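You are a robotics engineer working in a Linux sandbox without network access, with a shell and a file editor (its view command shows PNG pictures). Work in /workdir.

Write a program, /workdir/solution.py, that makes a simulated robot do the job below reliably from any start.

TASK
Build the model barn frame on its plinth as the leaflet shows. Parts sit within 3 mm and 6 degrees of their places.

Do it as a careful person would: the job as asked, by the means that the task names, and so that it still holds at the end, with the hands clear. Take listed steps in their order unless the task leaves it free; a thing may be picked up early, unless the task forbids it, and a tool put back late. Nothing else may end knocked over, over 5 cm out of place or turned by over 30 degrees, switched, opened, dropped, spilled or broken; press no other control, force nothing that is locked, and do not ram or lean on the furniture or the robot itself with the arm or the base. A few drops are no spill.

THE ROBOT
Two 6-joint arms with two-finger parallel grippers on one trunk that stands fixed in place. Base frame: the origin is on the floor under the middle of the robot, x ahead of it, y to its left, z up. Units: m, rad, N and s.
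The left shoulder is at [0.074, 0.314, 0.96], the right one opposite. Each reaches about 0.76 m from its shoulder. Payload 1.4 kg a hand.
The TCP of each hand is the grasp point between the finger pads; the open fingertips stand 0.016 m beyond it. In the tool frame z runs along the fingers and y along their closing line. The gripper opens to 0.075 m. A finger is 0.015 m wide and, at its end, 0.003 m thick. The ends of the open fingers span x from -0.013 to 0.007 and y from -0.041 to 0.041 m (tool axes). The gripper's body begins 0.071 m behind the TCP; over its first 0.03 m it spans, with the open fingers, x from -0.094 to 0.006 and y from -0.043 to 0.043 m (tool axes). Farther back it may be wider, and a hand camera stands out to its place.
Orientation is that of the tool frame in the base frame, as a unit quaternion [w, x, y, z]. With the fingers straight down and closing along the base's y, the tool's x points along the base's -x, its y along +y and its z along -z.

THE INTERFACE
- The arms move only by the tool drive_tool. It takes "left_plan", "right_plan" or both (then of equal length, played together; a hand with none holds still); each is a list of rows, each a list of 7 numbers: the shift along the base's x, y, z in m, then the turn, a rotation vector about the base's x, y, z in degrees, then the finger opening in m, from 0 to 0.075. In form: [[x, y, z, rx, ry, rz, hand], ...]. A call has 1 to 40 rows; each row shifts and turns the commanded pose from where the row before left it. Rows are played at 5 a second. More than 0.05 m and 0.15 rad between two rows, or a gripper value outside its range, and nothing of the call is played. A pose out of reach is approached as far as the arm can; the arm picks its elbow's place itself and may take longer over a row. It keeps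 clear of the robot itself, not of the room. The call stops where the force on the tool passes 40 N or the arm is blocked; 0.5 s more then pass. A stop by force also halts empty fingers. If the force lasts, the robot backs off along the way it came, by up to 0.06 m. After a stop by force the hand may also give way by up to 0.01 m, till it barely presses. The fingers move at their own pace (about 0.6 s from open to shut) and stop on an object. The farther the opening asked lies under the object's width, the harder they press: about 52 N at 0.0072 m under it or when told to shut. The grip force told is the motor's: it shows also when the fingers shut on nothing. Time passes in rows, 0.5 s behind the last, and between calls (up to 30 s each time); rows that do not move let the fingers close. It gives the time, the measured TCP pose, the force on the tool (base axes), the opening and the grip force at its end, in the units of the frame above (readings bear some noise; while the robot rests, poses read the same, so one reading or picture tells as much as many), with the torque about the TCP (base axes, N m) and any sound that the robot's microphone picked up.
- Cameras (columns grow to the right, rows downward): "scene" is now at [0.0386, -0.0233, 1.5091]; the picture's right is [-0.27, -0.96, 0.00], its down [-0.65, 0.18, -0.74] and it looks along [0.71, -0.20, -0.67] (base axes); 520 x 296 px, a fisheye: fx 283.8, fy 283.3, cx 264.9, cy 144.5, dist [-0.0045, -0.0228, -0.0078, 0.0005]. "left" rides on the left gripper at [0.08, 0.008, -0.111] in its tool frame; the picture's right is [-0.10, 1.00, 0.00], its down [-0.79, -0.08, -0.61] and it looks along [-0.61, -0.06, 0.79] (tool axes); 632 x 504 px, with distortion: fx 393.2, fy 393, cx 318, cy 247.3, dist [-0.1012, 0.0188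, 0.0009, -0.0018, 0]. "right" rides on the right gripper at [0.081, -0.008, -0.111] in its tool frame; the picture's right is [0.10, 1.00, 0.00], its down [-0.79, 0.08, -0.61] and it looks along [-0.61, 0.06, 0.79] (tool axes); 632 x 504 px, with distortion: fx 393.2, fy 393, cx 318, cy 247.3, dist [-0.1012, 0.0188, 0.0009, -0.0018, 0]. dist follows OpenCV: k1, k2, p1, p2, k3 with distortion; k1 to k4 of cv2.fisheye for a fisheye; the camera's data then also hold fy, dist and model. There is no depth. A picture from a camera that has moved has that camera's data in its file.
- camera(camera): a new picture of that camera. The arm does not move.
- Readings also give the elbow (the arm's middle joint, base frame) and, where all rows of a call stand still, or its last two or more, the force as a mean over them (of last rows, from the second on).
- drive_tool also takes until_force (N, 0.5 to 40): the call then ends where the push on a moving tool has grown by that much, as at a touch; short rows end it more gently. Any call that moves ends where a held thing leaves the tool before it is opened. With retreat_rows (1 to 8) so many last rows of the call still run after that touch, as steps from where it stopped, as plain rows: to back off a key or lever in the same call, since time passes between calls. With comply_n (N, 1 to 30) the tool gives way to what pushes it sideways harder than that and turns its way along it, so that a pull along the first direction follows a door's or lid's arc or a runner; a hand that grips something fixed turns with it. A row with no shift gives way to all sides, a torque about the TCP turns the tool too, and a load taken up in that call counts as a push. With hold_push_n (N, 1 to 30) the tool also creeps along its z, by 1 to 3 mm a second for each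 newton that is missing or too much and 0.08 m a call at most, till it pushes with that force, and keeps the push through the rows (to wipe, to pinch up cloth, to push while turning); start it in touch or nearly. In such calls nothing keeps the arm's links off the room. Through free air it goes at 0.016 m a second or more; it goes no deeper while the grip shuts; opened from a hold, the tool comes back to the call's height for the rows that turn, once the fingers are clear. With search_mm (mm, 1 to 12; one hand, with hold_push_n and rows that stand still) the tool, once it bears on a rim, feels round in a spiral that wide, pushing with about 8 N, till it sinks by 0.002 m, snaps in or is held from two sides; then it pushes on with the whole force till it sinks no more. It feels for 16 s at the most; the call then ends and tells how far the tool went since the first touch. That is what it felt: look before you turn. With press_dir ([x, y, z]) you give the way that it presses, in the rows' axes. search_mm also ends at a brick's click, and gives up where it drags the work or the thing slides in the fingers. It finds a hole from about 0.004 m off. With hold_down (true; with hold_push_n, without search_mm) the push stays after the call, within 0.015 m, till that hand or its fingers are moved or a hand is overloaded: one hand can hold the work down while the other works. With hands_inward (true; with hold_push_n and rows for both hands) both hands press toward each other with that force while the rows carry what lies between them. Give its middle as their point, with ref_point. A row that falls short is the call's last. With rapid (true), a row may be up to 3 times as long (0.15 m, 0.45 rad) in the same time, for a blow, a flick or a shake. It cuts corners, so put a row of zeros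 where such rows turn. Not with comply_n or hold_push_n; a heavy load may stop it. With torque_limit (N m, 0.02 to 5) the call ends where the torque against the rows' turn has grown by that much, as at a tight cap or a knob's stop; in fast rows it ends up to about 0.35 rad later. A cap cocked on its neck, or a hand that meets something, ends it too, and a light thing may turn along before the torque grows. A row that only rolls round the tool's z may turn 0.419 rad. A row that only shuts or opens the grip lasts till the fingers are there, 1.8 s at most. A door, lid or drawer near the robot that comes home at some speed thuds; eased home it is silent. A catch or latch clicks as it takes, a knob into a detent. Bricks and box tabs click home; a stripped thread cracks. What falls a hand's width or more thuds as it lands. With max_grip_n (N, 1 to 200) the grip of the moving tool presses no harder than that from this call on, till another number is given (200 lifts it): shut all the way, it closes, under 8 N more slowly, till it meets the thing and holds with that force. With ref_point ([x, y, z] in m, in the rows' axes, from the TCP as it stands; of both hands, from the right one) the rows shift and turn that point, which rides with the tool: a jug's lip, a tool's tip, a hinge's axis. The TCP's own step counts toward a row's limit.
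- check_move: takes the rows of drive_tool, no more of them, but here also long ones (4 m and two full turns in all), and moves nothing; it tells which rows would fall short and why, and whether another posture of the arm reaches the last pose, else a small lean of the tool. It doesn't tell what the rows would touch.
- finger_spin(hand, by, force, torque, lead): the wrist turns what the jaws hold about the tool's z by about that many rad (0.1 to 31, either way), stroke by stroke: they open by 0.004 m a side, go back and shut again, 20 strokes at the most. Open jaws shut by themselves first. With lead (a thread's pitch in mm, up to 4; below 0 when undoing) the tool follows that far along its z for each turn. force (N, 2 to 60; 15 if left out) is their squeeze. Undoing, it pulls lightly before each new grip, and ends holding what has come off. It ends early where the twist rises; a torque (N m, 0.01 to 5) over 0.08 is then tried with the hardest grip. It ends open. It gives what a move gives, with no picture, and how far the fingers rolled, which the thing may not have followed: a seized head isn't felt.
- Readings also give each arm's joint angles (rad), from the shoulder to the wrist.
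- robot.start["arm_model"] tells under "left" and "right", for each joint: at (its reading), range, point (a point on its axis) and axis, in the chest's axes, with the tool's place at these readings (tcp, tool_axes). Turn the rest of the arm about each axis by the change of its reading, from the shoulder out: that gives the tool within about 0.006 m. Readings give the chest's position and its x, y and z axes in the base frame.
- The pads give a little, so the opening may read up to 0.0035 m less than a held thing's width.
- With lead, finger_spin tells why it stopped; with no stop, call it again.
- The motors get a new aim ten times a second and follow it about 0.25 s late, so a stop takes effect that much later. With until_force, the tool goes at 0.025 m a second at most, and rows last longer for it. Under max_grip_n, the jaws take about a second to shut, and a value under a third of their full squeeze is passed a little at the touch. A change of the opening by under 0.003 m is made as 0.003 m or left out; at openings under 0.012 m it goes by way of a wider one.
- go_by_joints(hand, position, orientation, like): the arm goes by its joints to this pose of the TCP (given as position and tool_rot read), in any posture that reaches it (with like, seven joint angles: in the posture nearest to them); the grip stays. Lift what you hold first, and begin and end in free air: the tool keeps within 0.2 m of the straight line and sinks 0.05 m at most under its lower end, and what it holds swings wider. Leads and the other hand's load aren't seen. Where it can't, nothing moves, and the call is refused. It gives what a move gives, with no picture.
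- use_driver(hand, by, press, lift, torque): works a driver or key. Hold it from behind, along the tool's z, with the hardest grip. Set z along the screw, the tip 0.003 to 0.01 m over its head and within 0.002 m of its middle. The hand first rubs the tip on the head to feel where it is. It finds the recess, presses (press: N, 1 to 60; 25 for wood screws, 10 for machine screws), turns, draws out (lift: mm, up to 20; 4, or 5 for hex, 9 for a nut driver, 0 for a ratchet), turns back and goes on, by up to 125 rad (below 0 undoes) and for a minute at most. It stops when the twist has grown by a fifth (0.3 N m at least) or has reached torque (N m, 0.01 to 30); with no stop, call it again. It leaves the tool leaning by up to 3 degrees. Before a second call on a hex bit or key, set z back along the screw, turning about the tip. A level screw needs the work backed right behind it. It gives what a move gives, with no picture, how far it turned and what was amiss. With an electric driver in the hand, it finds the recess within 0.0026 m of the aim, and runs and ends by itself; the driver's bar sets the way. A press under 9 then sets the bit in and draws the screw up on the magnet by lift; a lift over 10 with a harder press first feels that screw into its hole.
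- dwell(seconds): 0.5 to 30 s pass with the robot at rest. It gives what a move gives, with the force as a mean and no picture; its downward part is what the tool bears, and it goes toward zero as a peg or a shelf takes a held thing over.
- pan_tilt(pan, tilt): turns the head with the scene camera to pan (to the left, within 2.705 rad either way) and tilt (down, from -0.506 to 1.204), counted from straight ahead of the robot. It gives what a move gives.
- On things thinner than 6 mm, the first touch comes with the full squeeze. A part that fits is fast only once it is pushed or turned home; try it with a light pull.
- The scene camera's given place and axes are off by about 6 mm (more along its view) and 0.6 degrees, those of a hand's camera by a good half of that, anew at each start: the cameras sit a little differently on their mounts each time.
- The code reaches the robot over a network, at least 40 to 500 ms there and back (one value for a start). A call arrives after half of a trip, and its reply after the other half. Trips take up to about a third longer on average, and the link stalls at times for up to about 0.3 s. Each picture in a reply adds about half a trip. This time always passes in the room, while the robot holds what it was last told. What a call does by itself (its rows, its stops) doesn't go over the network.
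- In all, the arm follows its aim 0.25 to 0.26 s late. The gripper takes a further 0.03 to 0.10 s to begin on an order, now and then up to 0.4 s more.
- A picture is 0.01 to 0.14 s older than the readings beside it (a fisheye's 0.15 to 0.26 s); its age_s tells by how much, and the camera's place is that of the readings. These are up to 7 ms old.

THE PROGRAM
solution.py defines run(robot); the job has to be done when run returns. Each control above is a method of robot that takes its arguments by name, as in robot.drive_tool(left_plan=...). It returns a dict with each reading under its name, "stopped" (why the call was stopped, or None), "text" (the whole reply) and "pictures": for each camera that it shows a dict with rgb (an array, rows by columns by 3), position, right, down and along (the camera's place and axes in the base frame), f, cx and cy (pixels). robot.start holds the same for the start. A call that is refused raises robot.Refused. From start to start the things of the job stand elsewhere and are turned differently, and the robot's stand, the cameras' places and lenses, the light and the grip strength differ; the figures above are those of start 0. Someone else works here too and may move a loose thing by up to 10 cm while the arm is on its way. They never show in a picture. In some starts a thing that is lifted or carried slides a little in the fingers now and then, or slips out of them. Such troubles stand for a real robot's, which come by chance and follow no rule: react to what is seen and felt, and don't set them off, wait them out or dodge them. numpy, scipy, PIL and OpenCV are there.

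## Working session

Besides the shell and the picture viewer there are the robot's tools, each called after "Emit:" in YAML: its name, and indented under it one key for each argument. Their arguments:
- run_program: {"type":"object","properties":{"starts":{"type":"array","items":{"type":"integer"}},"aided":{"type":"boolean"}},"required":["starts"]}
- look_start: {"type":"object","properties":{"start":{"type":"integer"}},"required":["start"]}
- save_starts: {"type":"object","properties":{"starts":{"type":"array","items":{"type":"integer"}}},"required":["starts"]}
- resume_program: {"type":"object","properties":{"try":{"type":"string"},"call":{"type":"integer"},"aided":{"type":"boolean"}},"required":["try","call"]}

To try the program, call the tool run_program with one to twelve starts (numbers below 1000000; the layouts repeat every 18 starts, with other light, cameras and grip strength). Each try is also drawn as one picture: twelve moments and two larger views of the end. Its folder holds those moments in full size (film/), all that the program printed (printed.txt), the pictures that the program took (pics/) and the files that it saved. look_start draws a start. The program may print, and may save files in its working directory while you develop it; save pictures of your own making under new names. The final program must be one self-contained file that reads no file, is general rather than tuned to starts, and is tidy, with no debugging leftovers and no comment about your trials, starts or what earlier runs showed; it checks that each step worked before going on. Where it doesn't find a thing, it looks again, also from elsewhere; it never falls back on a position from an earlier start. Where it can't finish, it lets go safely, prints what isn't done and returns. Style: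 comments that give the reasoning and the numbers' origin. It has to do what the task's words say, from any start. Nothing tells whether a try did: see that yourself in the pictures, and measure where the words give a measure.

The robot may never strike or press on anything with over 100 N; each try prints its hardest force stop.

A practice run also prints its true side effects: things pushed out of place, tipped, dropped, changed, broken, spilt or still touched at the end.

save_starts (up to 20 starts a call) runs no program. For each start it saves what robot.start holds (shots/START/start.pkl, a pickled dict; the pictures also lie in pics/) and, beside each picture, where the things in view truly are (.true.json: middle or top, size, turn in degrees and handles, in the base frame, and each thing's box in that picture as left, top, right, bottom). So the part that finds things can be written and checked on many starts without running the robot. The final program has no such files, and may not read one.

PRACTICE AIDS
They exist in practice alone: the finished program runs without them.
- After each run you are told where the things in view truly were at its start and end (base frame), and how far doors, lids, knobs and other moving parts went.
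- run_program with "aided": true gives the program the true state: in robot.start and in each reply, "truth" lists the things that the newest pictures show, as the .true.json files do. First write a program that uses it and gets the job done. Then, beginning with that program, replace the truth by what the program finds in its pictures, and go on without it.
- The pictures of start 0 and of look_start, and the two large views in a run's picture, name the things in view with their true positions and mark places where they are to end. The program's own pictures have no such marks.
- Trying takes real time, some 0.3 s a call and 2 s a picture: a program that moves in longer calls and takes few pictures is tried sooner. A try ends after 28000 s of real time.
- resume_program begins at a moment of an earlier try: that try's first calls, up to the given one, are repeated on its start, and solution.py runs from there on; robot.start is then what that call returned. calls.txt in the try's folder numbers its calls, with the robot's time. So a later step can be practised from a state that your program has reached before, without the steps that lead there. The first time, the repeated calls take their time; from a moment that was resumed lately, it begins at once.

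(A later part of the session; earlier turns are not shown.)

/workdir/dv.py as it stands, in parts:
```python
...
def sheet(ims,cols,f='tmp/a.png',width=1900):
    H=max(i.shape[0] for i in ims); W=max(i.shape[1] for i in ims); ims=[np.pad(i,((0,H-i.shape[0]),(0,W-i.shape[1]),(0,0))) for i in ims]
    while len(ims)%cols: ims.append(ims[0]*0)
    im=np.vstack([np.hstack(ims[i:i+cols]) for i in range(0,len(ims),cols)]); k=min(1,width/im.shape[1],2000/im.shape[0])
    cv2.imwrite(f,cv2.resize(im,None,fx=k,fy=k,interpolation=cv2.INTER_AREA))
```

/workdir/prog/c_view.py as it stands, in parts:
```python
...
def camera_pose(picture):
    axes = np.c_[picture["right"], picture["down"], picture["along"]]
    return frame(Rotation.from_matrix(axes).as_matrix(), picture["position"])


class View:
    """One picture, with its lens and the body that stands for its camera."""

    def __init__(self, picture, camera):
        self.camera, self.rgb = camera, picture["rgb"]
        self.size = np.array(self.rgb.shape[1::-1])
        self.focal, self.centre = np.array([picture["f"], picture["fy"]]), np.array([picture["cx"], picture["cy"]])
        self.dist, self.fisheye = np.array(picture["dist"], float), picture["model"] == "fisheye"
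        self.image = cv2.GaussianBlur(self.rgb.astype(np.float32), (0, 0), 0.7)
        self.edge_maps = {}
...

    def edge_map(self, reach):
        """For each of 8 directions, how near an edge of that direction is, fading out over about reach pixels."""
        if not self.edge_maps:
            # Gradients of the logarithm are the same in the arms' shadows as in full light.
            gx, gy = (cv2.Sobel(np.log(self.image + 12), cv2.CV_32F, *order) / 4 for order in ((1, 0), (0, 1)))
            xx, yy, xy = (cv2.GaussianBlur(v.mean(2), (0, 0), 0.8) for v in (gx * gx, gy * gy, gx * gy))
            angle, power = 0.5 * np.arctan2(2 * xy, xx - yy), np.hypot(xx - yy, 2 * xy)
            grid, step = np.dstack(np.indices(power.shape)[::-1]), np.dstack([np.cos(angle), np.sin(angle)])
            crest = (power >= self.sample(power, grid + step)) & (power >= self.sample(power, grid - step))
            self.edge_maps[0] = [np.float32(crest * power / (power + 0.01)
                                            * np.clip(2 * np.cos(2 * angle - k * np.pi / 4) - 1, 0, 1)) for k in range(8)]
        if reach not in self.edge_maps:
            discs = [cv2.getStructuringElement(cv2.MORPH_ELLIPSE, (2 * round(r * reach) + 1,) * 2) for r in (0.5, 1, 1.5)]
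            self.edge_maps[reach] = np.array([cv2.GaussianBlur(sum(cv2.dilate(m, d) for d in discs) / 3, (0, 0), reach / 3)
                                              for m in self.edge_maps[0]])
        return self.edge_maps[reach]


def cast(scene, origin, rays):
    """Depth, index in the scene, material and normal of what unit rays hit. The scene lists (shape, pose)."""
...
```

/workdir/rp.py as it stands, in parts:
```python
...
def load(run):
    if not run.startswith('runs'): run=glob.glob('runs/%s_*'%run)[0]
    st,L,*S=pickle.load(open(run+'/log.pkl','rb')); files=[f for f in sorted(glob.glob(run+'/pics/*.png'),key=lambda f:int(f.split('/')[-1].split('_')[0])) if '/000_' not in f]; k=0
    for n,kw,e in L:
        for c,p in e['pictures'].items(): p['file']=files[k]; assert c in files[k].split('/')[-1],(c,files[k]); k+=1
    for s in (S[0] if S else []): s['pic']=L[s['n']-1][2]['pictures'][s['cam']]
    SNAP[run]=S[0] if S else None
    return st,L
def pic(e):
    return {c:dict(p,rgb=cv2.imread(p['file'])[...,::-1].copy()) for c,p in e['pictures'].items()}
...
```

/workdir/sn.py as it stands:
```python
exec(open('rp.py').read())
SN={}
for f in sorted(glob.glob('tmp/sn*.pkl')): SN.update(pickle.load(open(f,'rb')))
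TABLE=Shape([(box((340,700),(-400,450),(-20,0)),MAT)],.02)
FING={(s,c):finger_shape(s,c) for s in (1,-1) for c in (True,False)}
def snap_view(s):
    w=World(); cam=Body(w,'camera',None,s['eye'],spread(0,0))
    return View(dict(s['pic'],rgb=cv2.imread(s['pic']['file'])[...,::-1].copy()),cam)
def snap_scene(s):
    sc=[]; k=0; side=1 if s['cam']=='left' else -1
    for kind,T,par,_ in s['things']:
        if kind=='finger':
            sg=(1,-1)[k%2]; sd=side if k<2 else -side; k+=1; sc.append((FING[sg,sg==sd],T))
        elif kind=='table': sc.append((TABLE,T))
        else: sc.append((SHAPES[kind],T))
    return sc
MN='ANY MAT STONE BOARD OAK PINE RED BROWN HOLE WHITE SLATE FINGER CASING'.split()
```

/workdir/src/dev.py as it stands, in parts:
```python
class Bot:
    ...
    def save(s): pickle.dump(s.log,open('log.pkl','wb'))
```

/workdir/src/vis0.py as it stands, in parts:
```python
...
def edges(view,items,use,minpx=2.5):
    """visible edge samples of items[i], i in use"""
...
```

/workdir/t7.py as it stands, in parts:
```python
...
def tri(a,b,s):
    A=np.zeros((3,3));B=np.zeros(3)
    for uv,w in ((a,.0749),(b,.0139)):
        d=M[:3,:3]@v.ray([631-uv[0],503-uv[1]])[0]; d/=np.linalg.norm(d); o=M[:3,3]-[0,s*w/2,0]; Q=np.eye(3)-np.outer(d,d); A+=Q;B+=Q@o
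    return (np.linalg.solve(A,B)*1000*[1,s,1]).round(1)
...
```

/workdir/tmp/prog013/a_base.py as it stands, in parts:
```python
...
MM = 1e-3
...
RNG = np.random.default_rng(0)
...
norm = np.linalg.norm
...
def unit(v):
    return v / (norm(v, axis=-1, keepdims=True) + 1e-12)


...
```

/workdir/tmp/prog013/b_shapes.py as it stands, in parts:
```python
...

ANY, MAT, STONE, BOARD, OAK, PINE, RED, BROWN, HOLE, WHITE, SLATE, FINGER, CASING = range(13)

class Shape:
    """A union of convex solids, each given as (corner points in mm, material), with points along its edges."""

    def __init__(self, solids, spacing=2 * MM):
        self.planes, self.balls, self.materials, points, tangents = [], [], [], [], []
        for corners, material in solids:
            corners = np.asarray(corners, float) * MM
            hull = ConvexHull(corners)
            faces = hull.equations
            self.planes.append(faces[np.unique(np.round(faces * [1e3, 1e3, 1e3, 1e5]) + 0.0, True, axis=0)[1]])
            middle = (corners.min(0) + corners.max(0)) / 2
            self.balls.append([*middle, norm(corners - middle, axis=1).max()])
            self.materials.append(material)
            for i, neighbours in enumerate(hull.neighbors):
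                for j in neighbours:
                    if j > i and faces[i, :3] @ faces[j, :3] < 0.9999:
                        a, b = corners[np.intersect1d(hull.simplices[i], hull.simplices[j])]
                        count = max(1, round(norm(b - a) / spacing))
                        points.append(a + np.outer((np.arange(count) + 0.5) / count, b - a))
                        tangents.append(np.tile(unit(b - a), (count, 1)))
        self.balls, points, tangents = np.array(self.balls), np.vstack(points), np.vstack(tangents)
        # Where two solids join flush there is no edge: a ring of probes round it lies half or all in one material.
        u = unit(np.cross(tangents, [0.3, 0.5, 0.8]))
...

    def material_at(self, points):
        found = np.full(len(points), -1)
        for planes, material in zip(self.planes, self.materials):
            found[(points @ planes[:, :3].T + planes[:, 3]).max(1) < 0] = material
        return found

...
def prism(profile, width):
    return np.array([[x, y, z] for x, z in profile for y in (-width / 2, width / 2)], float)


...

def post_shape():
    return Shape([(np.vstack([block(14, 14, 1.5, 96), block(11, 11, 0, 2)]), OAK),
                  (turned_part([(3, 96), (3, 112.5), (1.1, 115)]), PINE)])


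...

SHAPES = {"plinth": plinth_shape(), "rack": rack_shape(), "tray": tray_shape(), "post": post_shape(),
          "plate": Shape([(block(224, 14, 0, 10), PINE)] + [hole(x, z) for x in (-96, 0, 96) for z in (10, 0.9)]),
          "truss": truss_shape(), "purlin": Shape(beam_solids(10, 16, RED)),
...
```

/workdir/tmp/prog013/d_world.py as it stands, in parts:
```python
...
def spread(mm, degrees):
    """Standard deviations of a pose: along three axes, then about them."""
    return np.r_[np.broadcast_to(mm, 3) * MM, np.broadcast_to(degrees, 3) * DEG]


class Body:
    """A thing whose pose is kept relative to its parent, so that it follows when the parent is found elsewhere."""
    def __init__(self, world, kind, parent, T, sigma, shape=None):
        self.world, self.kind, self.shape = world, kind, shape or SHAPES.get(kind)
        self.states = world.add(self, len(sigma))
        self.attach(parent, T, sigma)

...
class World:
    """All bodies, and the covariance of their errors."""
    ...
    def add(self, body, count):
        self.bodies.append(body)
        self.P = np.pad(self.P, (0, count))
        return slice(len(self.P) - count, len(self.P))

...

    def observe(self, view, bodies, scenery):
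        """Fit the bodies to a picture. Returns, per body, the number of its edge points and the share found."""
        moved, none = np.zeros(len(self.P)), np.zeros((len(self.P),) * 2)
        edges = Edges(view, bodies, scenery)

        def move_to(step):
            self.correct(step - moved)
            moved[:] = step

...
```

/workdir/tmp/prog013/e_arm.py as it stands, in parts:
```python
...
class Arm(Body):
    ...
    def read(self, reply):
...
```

View /workdir/tmp/a.png

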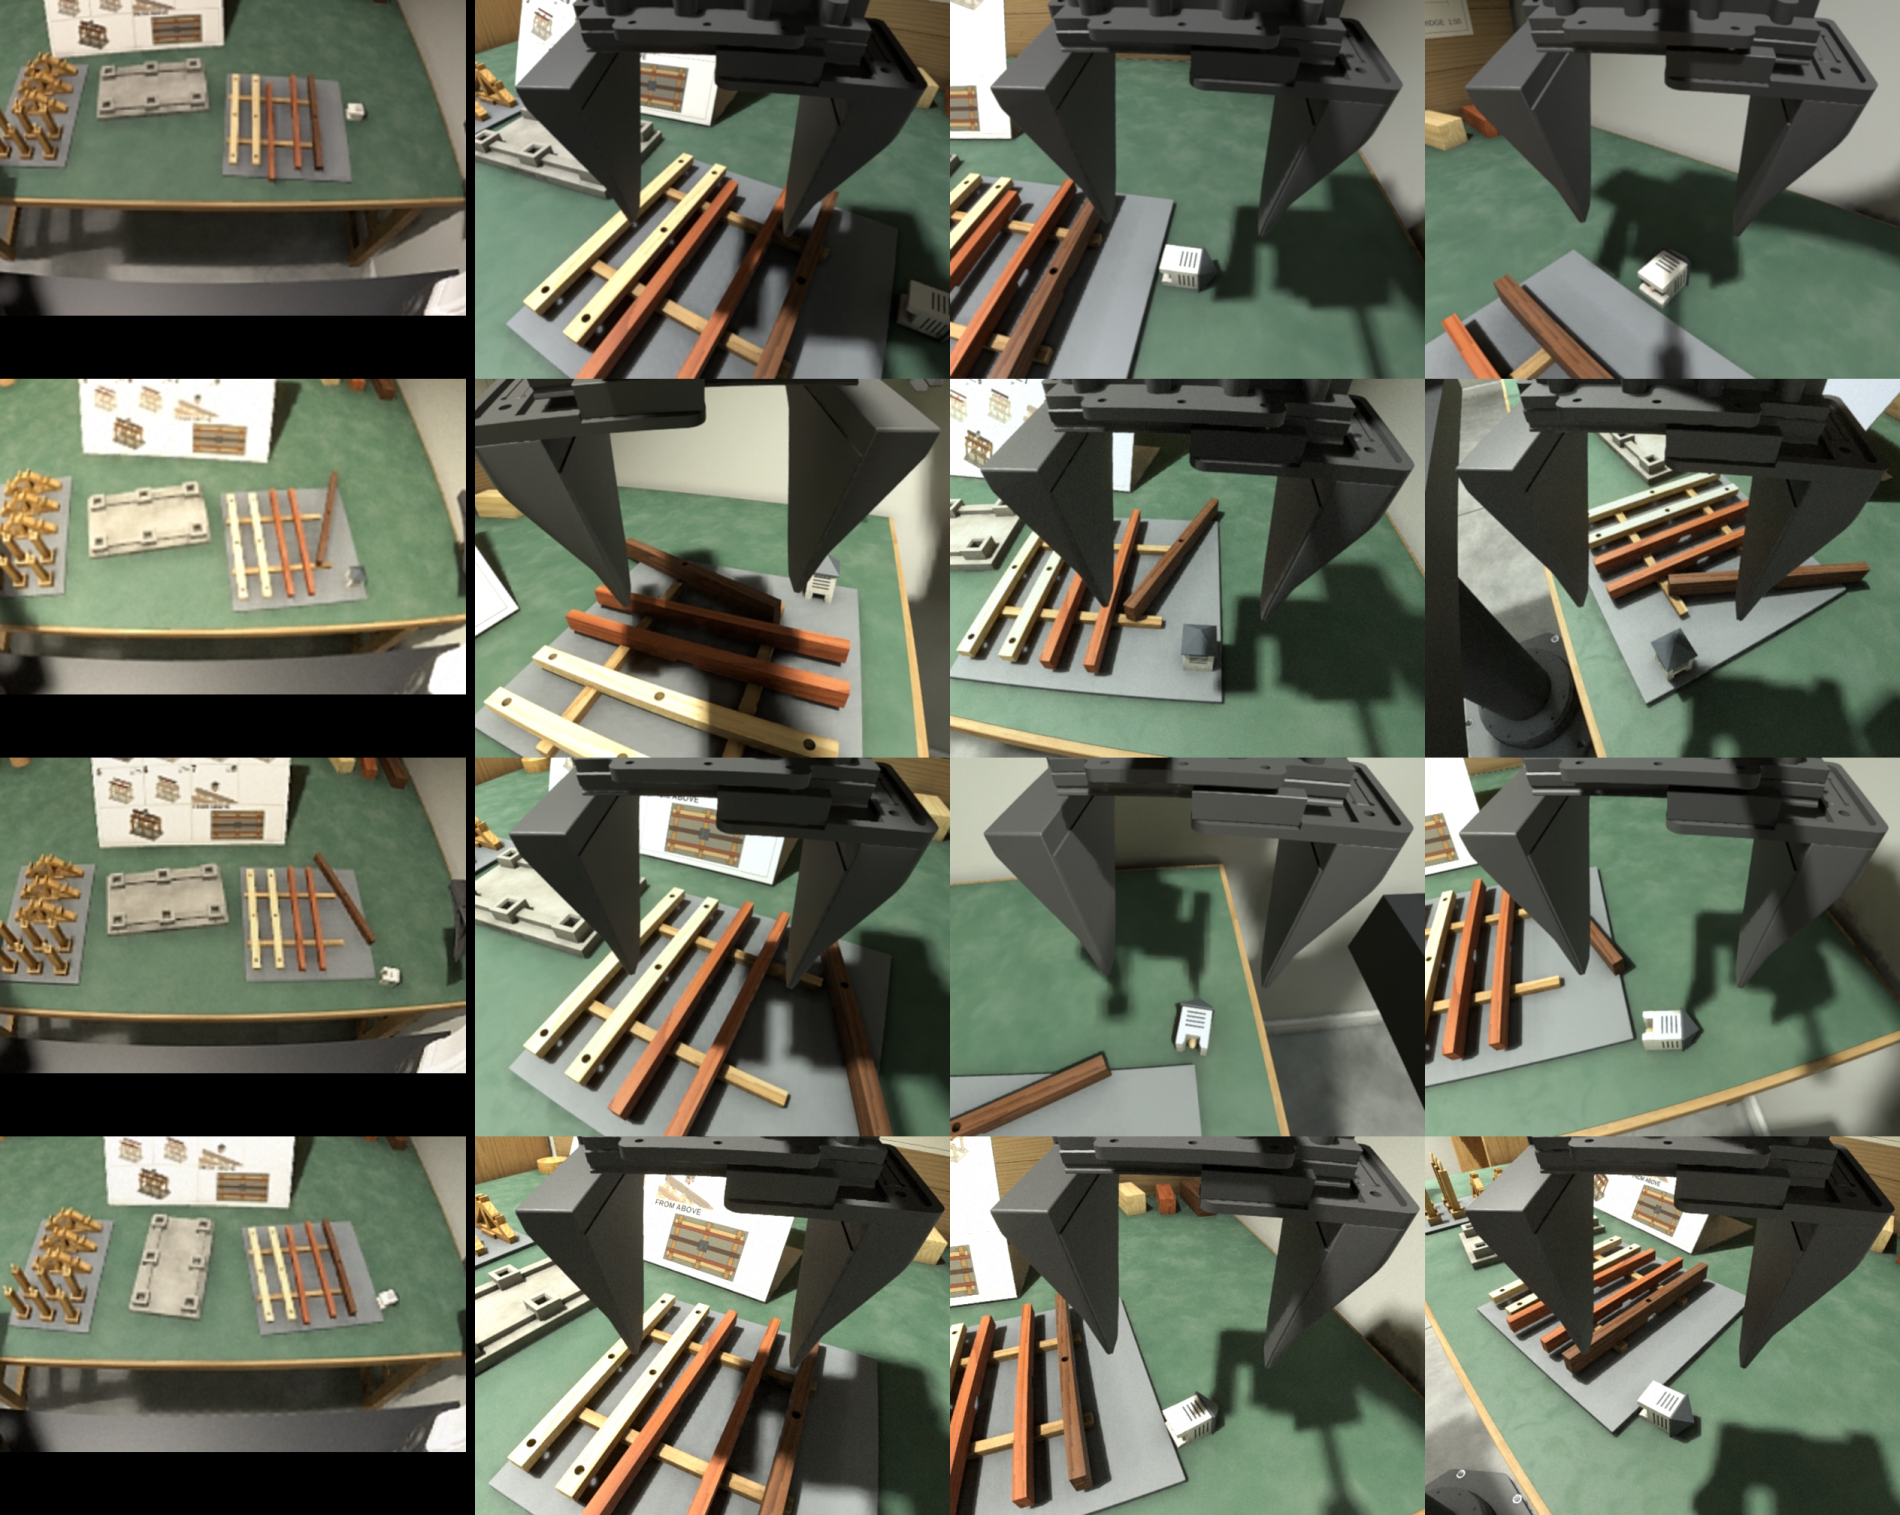

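```bash
cd /workdir; cat > v5.py <<'E'
exec(open('sn.py').read())
from collections import defaultdict
D=defaultdict(list)
for run,snaps in SN.items():
    for s in snaps:
        for kind,T,par,(n,sh) in s['things']:
            if n: D[kind+('*' if par=='hand' and kind!='finger' else '')].append((n,sh))
for k,v in D.items():
    v=np.array(v)
    for lo,hi in ((20,40),(40,80),(80,9999)):
        m=(v[:,0]>=lo)&(v[:,0]<hi)
        if m.sum()>5: print('%-9s n%d-%d'%(k,lo,hi),m.sum(),np.round(np.percentile(v[m,1],[.5,2,10,50,90])*100))
E
python3 v5.py
```

```text
plinth    n20-40 51 [26. 27. 42. 66. 79.]
plinth    n40-80 68 [32. 34. 46. 67. 79.]
plinth    n80-9999 834 [46. 52. 61. 70. 77.]
tray      n20-40 22 [58. 59. 66. 75. 90.]
tray      n40-80 33 [37. 45. 59. 74. 79.]
tray      n80-9999 724 [49. 53. 60. 69. 77.]
plate     n20-40 147 [14. 31. 45. 77. 90.]
plate     n40-80 236 [21. 42. 59. 79. 88.]
plate     n80-9999 954 [53. 60. 74. 86. 91.]
purlin    n20-40 50 [42. 47. 63. 84. 89.]
purlin    n40-80 123 [47. 48. 67. 83. 91.]
purlin    n80-9999 1049 [63. 65. 72. 82. 90.]
finger    n20-40 1783 [37. 47. 64. 87. 95.]
finger    n40-80 838 [53. 60. 68. 80. 87.]
ridge     n20-40 65 [51. 57. 68. 78. 86.]
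ridge     n40-80 92 [39. 45. 70. 79. 87.]
ridge     n80-9999 372 [19. 23. 54. 79. 86.]
rack      n20-40 25 [51. 53. 58. 79. 91.]
rack      n40-80 30 [66. 67. 76. 87. 93.]
rack      n80-9999 750 [59. 61. 66. 74. 85.]
post      n20-40 358 [ 8. 10. 26. 56. 81.]
post      n40-80 433 [16. 33. 45. 66. 80.]
post      n80-9999 1588 [48. 51. 59. 71. 81.]
truss     n20-40 32 [52. 53. 61. 80. 86.]
truss     n40-80 122 [47. 54. 64. 75. 84.]
truss     n80-9999 1896 [54. 57. 63. 72. 80.]
post*     n80-9999 349 [50. 59. 67. 78. 85.]
plate*    n80-9999 87 [39. 43. 64. 78. 85.]
lantern   n20-40 17 [22. 24. 37. 49. 69.]
lantern   n40-80 28 [38. 38. 41. 56. 72.]
lantern   n80-9999 195 [33. 35. 41. 59. 72.]
truss*    n80-9999 129 [21. 40. 62. 72. 76.]
purlin*   n80-9999 80 [54. 58. 65. 76. 83.]
ridge*    n80-9999 26 [30. 31. 46. 70. 78.]
lantern*  n80-9999 16 [65. 66. 68. 70. 73.]
```

```bash
cd /workdir; python3 - <<'E'
p='prog/b_shapes.py'; s=open(p).read()
s=s.replace("ANY, MAT, STONE, BOARD, OAK, PINE, RED, BROWN, HOLE, WHITE, SLATE, FINGER, CASING = range(13)",
"ANY, MAT, STONE, BOARD, OAK, PINE, RED, BROWN, HOLE, WHITE, SLATE, FINGER, CASING, PAPER = range(14)")
s=s.replace('''"""A union of convex solids, each given as (corner points in mm, material), with points along its edges."""''',
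'''"""A union of convex solids, each given as (corner points in mm, material), with points along its edges and a
    skin of points on its faces."""''')
s=s.replace("self.planes, self.balls, self.materials, points, tangents = [], [], [], [], []","self.planes, self.balls, self.materials, points, tangents, facets = [], [], [], [], [], []")
s=s.replace('''            self.materials.append(material)
''','''            self.materials.append(material)
            facets += [(corners[triangle], face[:3], material) for triangle, face in zip(hull.simplices, faces)]
''')
s=s.replace('''
    def material_at(self, points):''','''
        triangles, normals, materials = map(np.array, zip(*facets))
        areas = norm(np.cross(*(triangles[:, 1:] - triangles[:, :1]).swapaxes(0, 1)), axis=1) / 2
        k = RNG.choice(len(areas), 3000, p=areas / areas.sum())
        spots = np.einsum("ni,nij->nj", RNG.dirichlet([1, 1, 1], len(k)), triangles[k])
        # Rows of point, normal, material and area.
        self.skin = np.c_[spots, normals[k], materials[k], np.full(len(k), areas.sum() / len(k))]
        self.skin = self.skin[self.material_at(spots + 0.01 * MM * normals[k]) < 0]

    def material_at(self, points):''')
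s=s.replace('''def post_shape():''','''def leaflet_shape():
    """An A3 sheet that leans back on its stand."""
    return Shape([(prism([(0, 0), (132, 266), (150, 0)], 420), PAPER)], spacing=8 * MM)


def post_shape():''')
s=s.replace('''"post": post_shape(),
          "plate"''','''"leaflet": leaflet_shape(),
          "post": post_shape(), "plate"''')
open(p,'w').write(s)

p='prog/c_view.py'; s=open(p).read()
s=s.replace('''class View:
''','''# Each material's log(red / green) and log(blue / green), as measured in full light with the cast taken off.
CHROMA = {MAT: (-0.23, -0.13), STONE: (0.04, -0.05), BOARD: (-0.01, 0.04), OAK: (0.27, -0.50), PINE: (0.16, -0.35),
          RED: (0.53, -0.38), BROWN: (0.35, -0.29), WHITE: (0.02, -0.04), SLATE: (-0.05, 0.08), PAPER: (0.01, 0.0)}


class View:
''')
s=s.replace('''    def edge_map(self, reach):''','''    def likeness(self, image):
        """For each material, the log-likelihood of the image's colours."""
        log = np.log(image + 3)
        light, chroma = log.mean(-1), log[..., ::2] - log[..., 1:2]
        # The green mat tells the camera's colour cast.
        mat = (chroma[..., 0] < -0.12) & (chroma[..., 1] < -0.03) & (np.abs(light - 4.7) < 0.5)
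        if mat.mean() > 0.03:
            self.camera.cast = np.median(chroma[mat], 0) - CHROMA[MAT]
        # Shadows are yellower, dark and clipped pixels are less sure, and gloss and grain vary the saturation by 15 %.
        chroma = chroma - self.camera.cast - np.clip((4.2 - light) / 0.8, 0, 1.5)[..., None] * [0.05, -0.11]
        noise = 0.025 ** 2 + np.exp(-light) ** 2 + 0.08 ** 2 * (image.max(-1) > 245)
        likeness = np.zeros((PAPER + 1, *light.shape), np.float32)
        for material, colour in CHROMA.items():
            along, across = np.moveaxis((chroma - colour) @ unit(np.array([colour, (colour[1], -colour[0])])).T, -1, 0)
            wide = noise + (0.15 * norm(colour)) ** 2
            likeness[material] = np.log(1 + np.exp(-0.5 * (along ** 2 / wide + across ** 2 / noise)) / np.sqrt(wide * noise))
        return likeness

    def edge_map(self, reach):''')
open(p,'w').write(s)
p='prog/d_world.py'; s=open(p).read()
s=s.replace('''        self.states = world.add(self, len(sigma))
''','''        self.states, self.cast = world.add(self, len(sigma)), np.zeros(2)
''')
s=s.replace('''    def observe(self, view, bodies, scenery):''','''    def save(self):
        return self.P.copy(), [dict(vars(body)) for body in self.bodies]

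    def restore(self, saved):
        self.P = saved[0].copy()
        for body, state in zip(self.bodies, saved[1]):
            vars(body).update(state)

    def observe(self, view, bodies, scenery):''')
open(p,'w').write(s)
E
cat > v6.py <<'E'
exec(open('sn.py').read())
PAL=np.array([(0,0,0),(0,140,0),(200,200,200),(255,120,0),(0,160,220),(120,255,255),(0,0,255),(30,60,120),(0,0,0),(255,0,255),(255,255,0),(0,0,0),(0,0,0),(255,255,255)],np.uint8)
ims=[]
for r in ('013_start4','013_start14','013_start16','013_start19','014_start8','014_start11'):
    st,L=load('runs/'+r); p=[pic(e)['scene'] for n,_,e in L if n=='camera' and 'scene' in e['pictures']][0]
    w=World(); v=View(p,Body(w,'camera',None,camera_pose(p),spread(0,0))); like=v.likeness(v.image); print(v.camera.cast)
    im=PAL[like.argmax(0)]*(like.max(0)>2)[...,None]
    ims+=[cv2.resize(a[30:250,60:460].astype(np.uint8),None,fx=1.6,fy=1.6,interpolation=cv2.INTER_NEAREST) for a in (im,)]
for r,k in (('014_start2',3),('014_start8',3),('014_start8',4)):
    st,L=load('runs/'+r); c,p=[(c,p) for _,_,e in L for c,p in pic(e).items()][k]
    w=World(); v=View(p,Body(w,'camera',None,camera_pose(p),spread(0,0))); like=v.likeness(v.image); print(v.camera.cast)
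    ims.append((PAL[like.argmax(0)]*(like.max(0)>2)[...,None]).astype(np.uint8)[::-1,::-1][150:])
sheet(ims,3)
E
python3 v6.py
```

```text
[ 0.  -0.1]
[ 0.1 -0.1]
[ 0.  -0.1]
[ 0. -0.]
[ 0.1 -0.1]
[ 0.  -0.1]
[ 0. -0.]
[ 0.  -0.1]
[-0.  -0.1]
```

View /workdir/tmp/a.png

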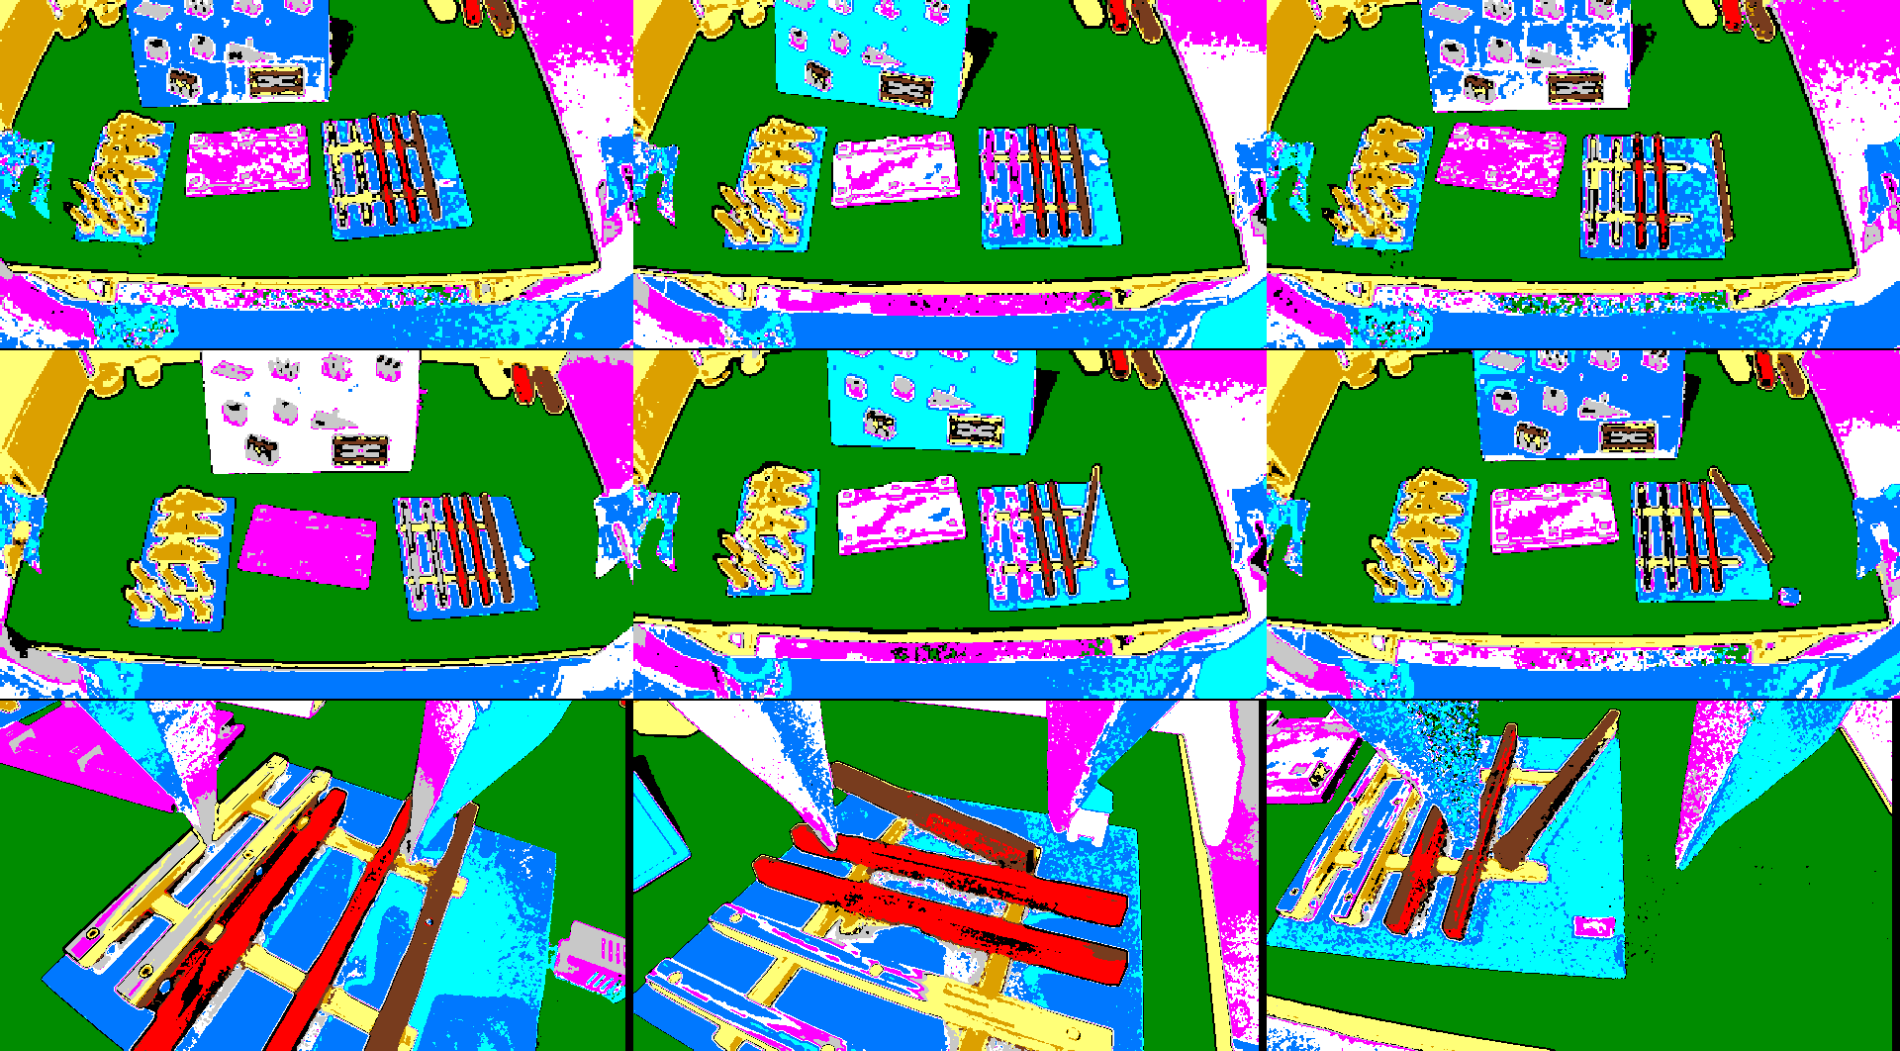

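```bash
cd /workdir; cat > v4.py <<'E'
exec(open('sn.py').read())
np.set_printoptions(precision=2,linewidth=220)
D=np.load('tmp/col.npy'); L=np.log(D[:,4:7]+3); F=np.c_[L[:,0]-L[:,1],L[:,2]-L[:,1],L.mean(1)]
key=D[:,0]*1000+D[:,1]; rel=np.full(len(D),np.nan); refs=[]
for k in np.unique(key):
    m=key==k; mat=m&(F[:,0]<-.12)&(F[:,1]<-.03)&(F[:,2]>4)
    if mat.sum()>100: r=np.median(F[mat,2]); rel[m]=F[m,2]-r; refs.append(r)
print('ref',np.percentile(refs,[1,10,50,90,99]),len(refs),len(np.unique(key)))
bins=np.arange(-2.4,1.3,.2); print('       ',' '.join('%4.1f'%b for b in bins))
for m in range(1,12):
    k=(D[:,3]==m)&np.isfinite(rel)
    h=np.histogram(rel[k],bins)[0]/k.sum(); print('%-7s'%MN[m],' '.join('%4.0f'%(x*100) for x in h))
k=(D[:,3]==PINE)
for lo in (4.6,4.8,5,5.1,5.2,5.3,5.4,5.45,5.5):
    m=k&(F[:,2]>lo)&(F[:,2]<lo+.1); print(lo,m.sum(),np.percentile(F[m,0],[10,50,90]),np.percentile(F[m,1],[10,50,90]),np.median(D[m,4:7],0))
E
python3 v4.py
```

```text
ref [4.4  4.53 4.71 4.95 5.12] 607 660
        -2.4 -2.2 -2.0 -1.8 -1.6 -1.4 -1.2 -1.0 -0.8 -0.6 -0.4 -0.2  0.0  0.2  0.4  0.6  0.8  1.0  1.2
MAT        0    1    1    2    3    3    2    1    1    2    3   34   40    1    1    3    1    0
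STONE      0    1    1    2    3    7    9    5    3    3    5    5    5   11   37    2    0    0
BOARD      1    2    3    4    6    6    5    3    2    2    3    5   13   38    7    0    0    0
OAK        1    2    2    3    4    6    9   11   10    8   12   12    7    7    4    0    0    0
PINE       0    1    1    1    2    4    7    9   13    6    3    5    8    6   12   20    3    0
RED        3    5    5    6    7    7    4    5   14    8    3    8   18    4    0    0    0    0
BROWN      4    5    6    7    4    4   13   15    5    4   12    8    1    0    0    0    0    0
HOLE       4    4    5    4    4    4    6    5    6    9    7   10    3    4    2    0    0    0
WHITE      1    1    2    2    4    5    7   11   12   18   11    7    6    8    4    0    0    0
SLATE      3    3    7    8   12   10    8    3    1    3    8   10   17    2    0    0    0    0
FINGER     0    0    0    3   16   31   22   13   10    4    1    0    0    0    0    0    0    0
4.6 1429 [0.13 0.17 0.22] [-0.47 -0.4  -0.35] [131.12 110.59  72.79]
4.8 1788 [0.11 0.15 0.2 ] [-0.44 -0.39 -0.33] [157.83 135.55  91.08]
5 1966 [0.1  0.15 0.19] [-0.42 -0.36 -0.32] [191.52 165.65 114.11]
5.1 2283 [0.09 0.14 0.17] [-0.39 -0.35 -0.3 ] [209.23 182.77 128.22]
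5.2 3724 [0.07 0.11 0.14] [-0.37 -0.32 -0.28] [227.   203.23 146.29]
5.3 5430 [0.03 0.08 0.11] [-0.34 -0.29 -0.24] [242.06 224.   166.37]
5.4 5822 [-0.    0.02  0.05] [-0.3  -0.24 -0.17] [253.96 247.24 193.88]
5.45 3855 [-0.    0.    0.02] [-0.26 -0.19 -0.06] [254.46 254.1  207.35]
5.5 1089 [-0.    0.    0.01] [-0.14 -0.08 -0.  ] [254.62 254.58 232.94]
```

```bash
cd /workdir; python3 - <<'E'
p='prog/c_view.py'; s=open(p).read()
i=s.index("# Each material's log"); j=s.index("class View:")
s=s[:i]+'''# Each material's log(red / green), log(blue / green) and log(brightness), as measured in full light with the
# camera's cast taken off.
COLOURS = {MAT: (-0.23, -0.13, 4.7), STONE: (0.04, -0.05, 5.15), BOARD: (-0.02, 0.05, 4.95), OAK: (0.27, -0.50, 4.95),
           PINE: (0.15, -0.33, 5.45), RED: (0.53, -0.38, 4.75), BROWN: (0.35, -0.29, 4.45), WHITE: (0.02, -0.04, 5.5),
           SLATE: (-0.05, 0.08, 4.65), PAPER: (0.0, 0.03, 5.5)}


'''+s[j:]
i=s.index("    def likeness("); j=s.index("    def edge_map(")
s=s[:i]+'''    def likeness(self, image):
        """For each material, the log-likelihood of the image's colours."""
        log = np.log(image + 3 + 60 * (np.maximum(image - 200, 0) / 55) ** 3)       # the cameras flatten highlights
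        colour = np.dstack([log[..., ::2] - log[..., 1:2], log.mean(2)])
        mat = (colour[..., 0] < -0.12) & (colour[..., 1] < -0.03) & (colour[..., 2] > 4)
        if mat.mean() > 0.03:
            self.camera.cast = np.median(colour[mat], 0) - COLOURS[MAT]
        # Dark and clipped pixels are less sure, shadows are yellower, and gloss and grain vary the saturation by 15 %.
        noise = 0.03 ** 2 + np.exp(-2 * colour[..., 2]) + 0.08 ** 2 * (image.max(2) > 250)
        chroma, light = np.split(colour - self.camera.cast, [2], 2)
        chroma, light = chroma - np.clip((4.2 - light) / 0.8, 0, 1.5) * [0.05, -0.11], light[..., 0]
        likeness = np.zeros((PAPER + 1, *light.shape), np.float32)
        for material, (red, blue, lit) in COLOURS.items():
            along, across = ((chroma - (red, blue)) @ unit(np.array(axis)) for axis in ((red, blue), (blue, -red)))
            wide = noise + 0.15 ** 2 * (red ** 2 + blue ** 2)
            lit_or_shaded = np.exp(-0.5 * ((light - lit) / 0.17) ** 2) + 0.2 * (light < lit)
            likeness[material] = np.log1p(lit_or_shaded * np.exp(-0.5 * (along ** 2 / wide + across ** 2 / noise))
                                          / np.sqrt(wide * noise))
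        return likeness

'''+s[j:]
open(p,'w').write(s)
p='prog/d_world.py'; s=open(p).read()
s=s.replace("np.zeros(2)\n","np.zeros(3)\n")
open(p,'w').write(s)
E
python3 v6.py
```

```text
[ 0.  -0.1 -0.1]
[ 0.1 -0.1  0.2]
[ 0.  -0.1 -0.1]
[ 0.  -0.   0.1]
[ 0.1 -0.1  0.2]
[ 0.  -0.1 -0.1]
[ 0. -0.  0.]
[ 0.  -0.1  0.2]
[-0.  -0.1  0.1]
```

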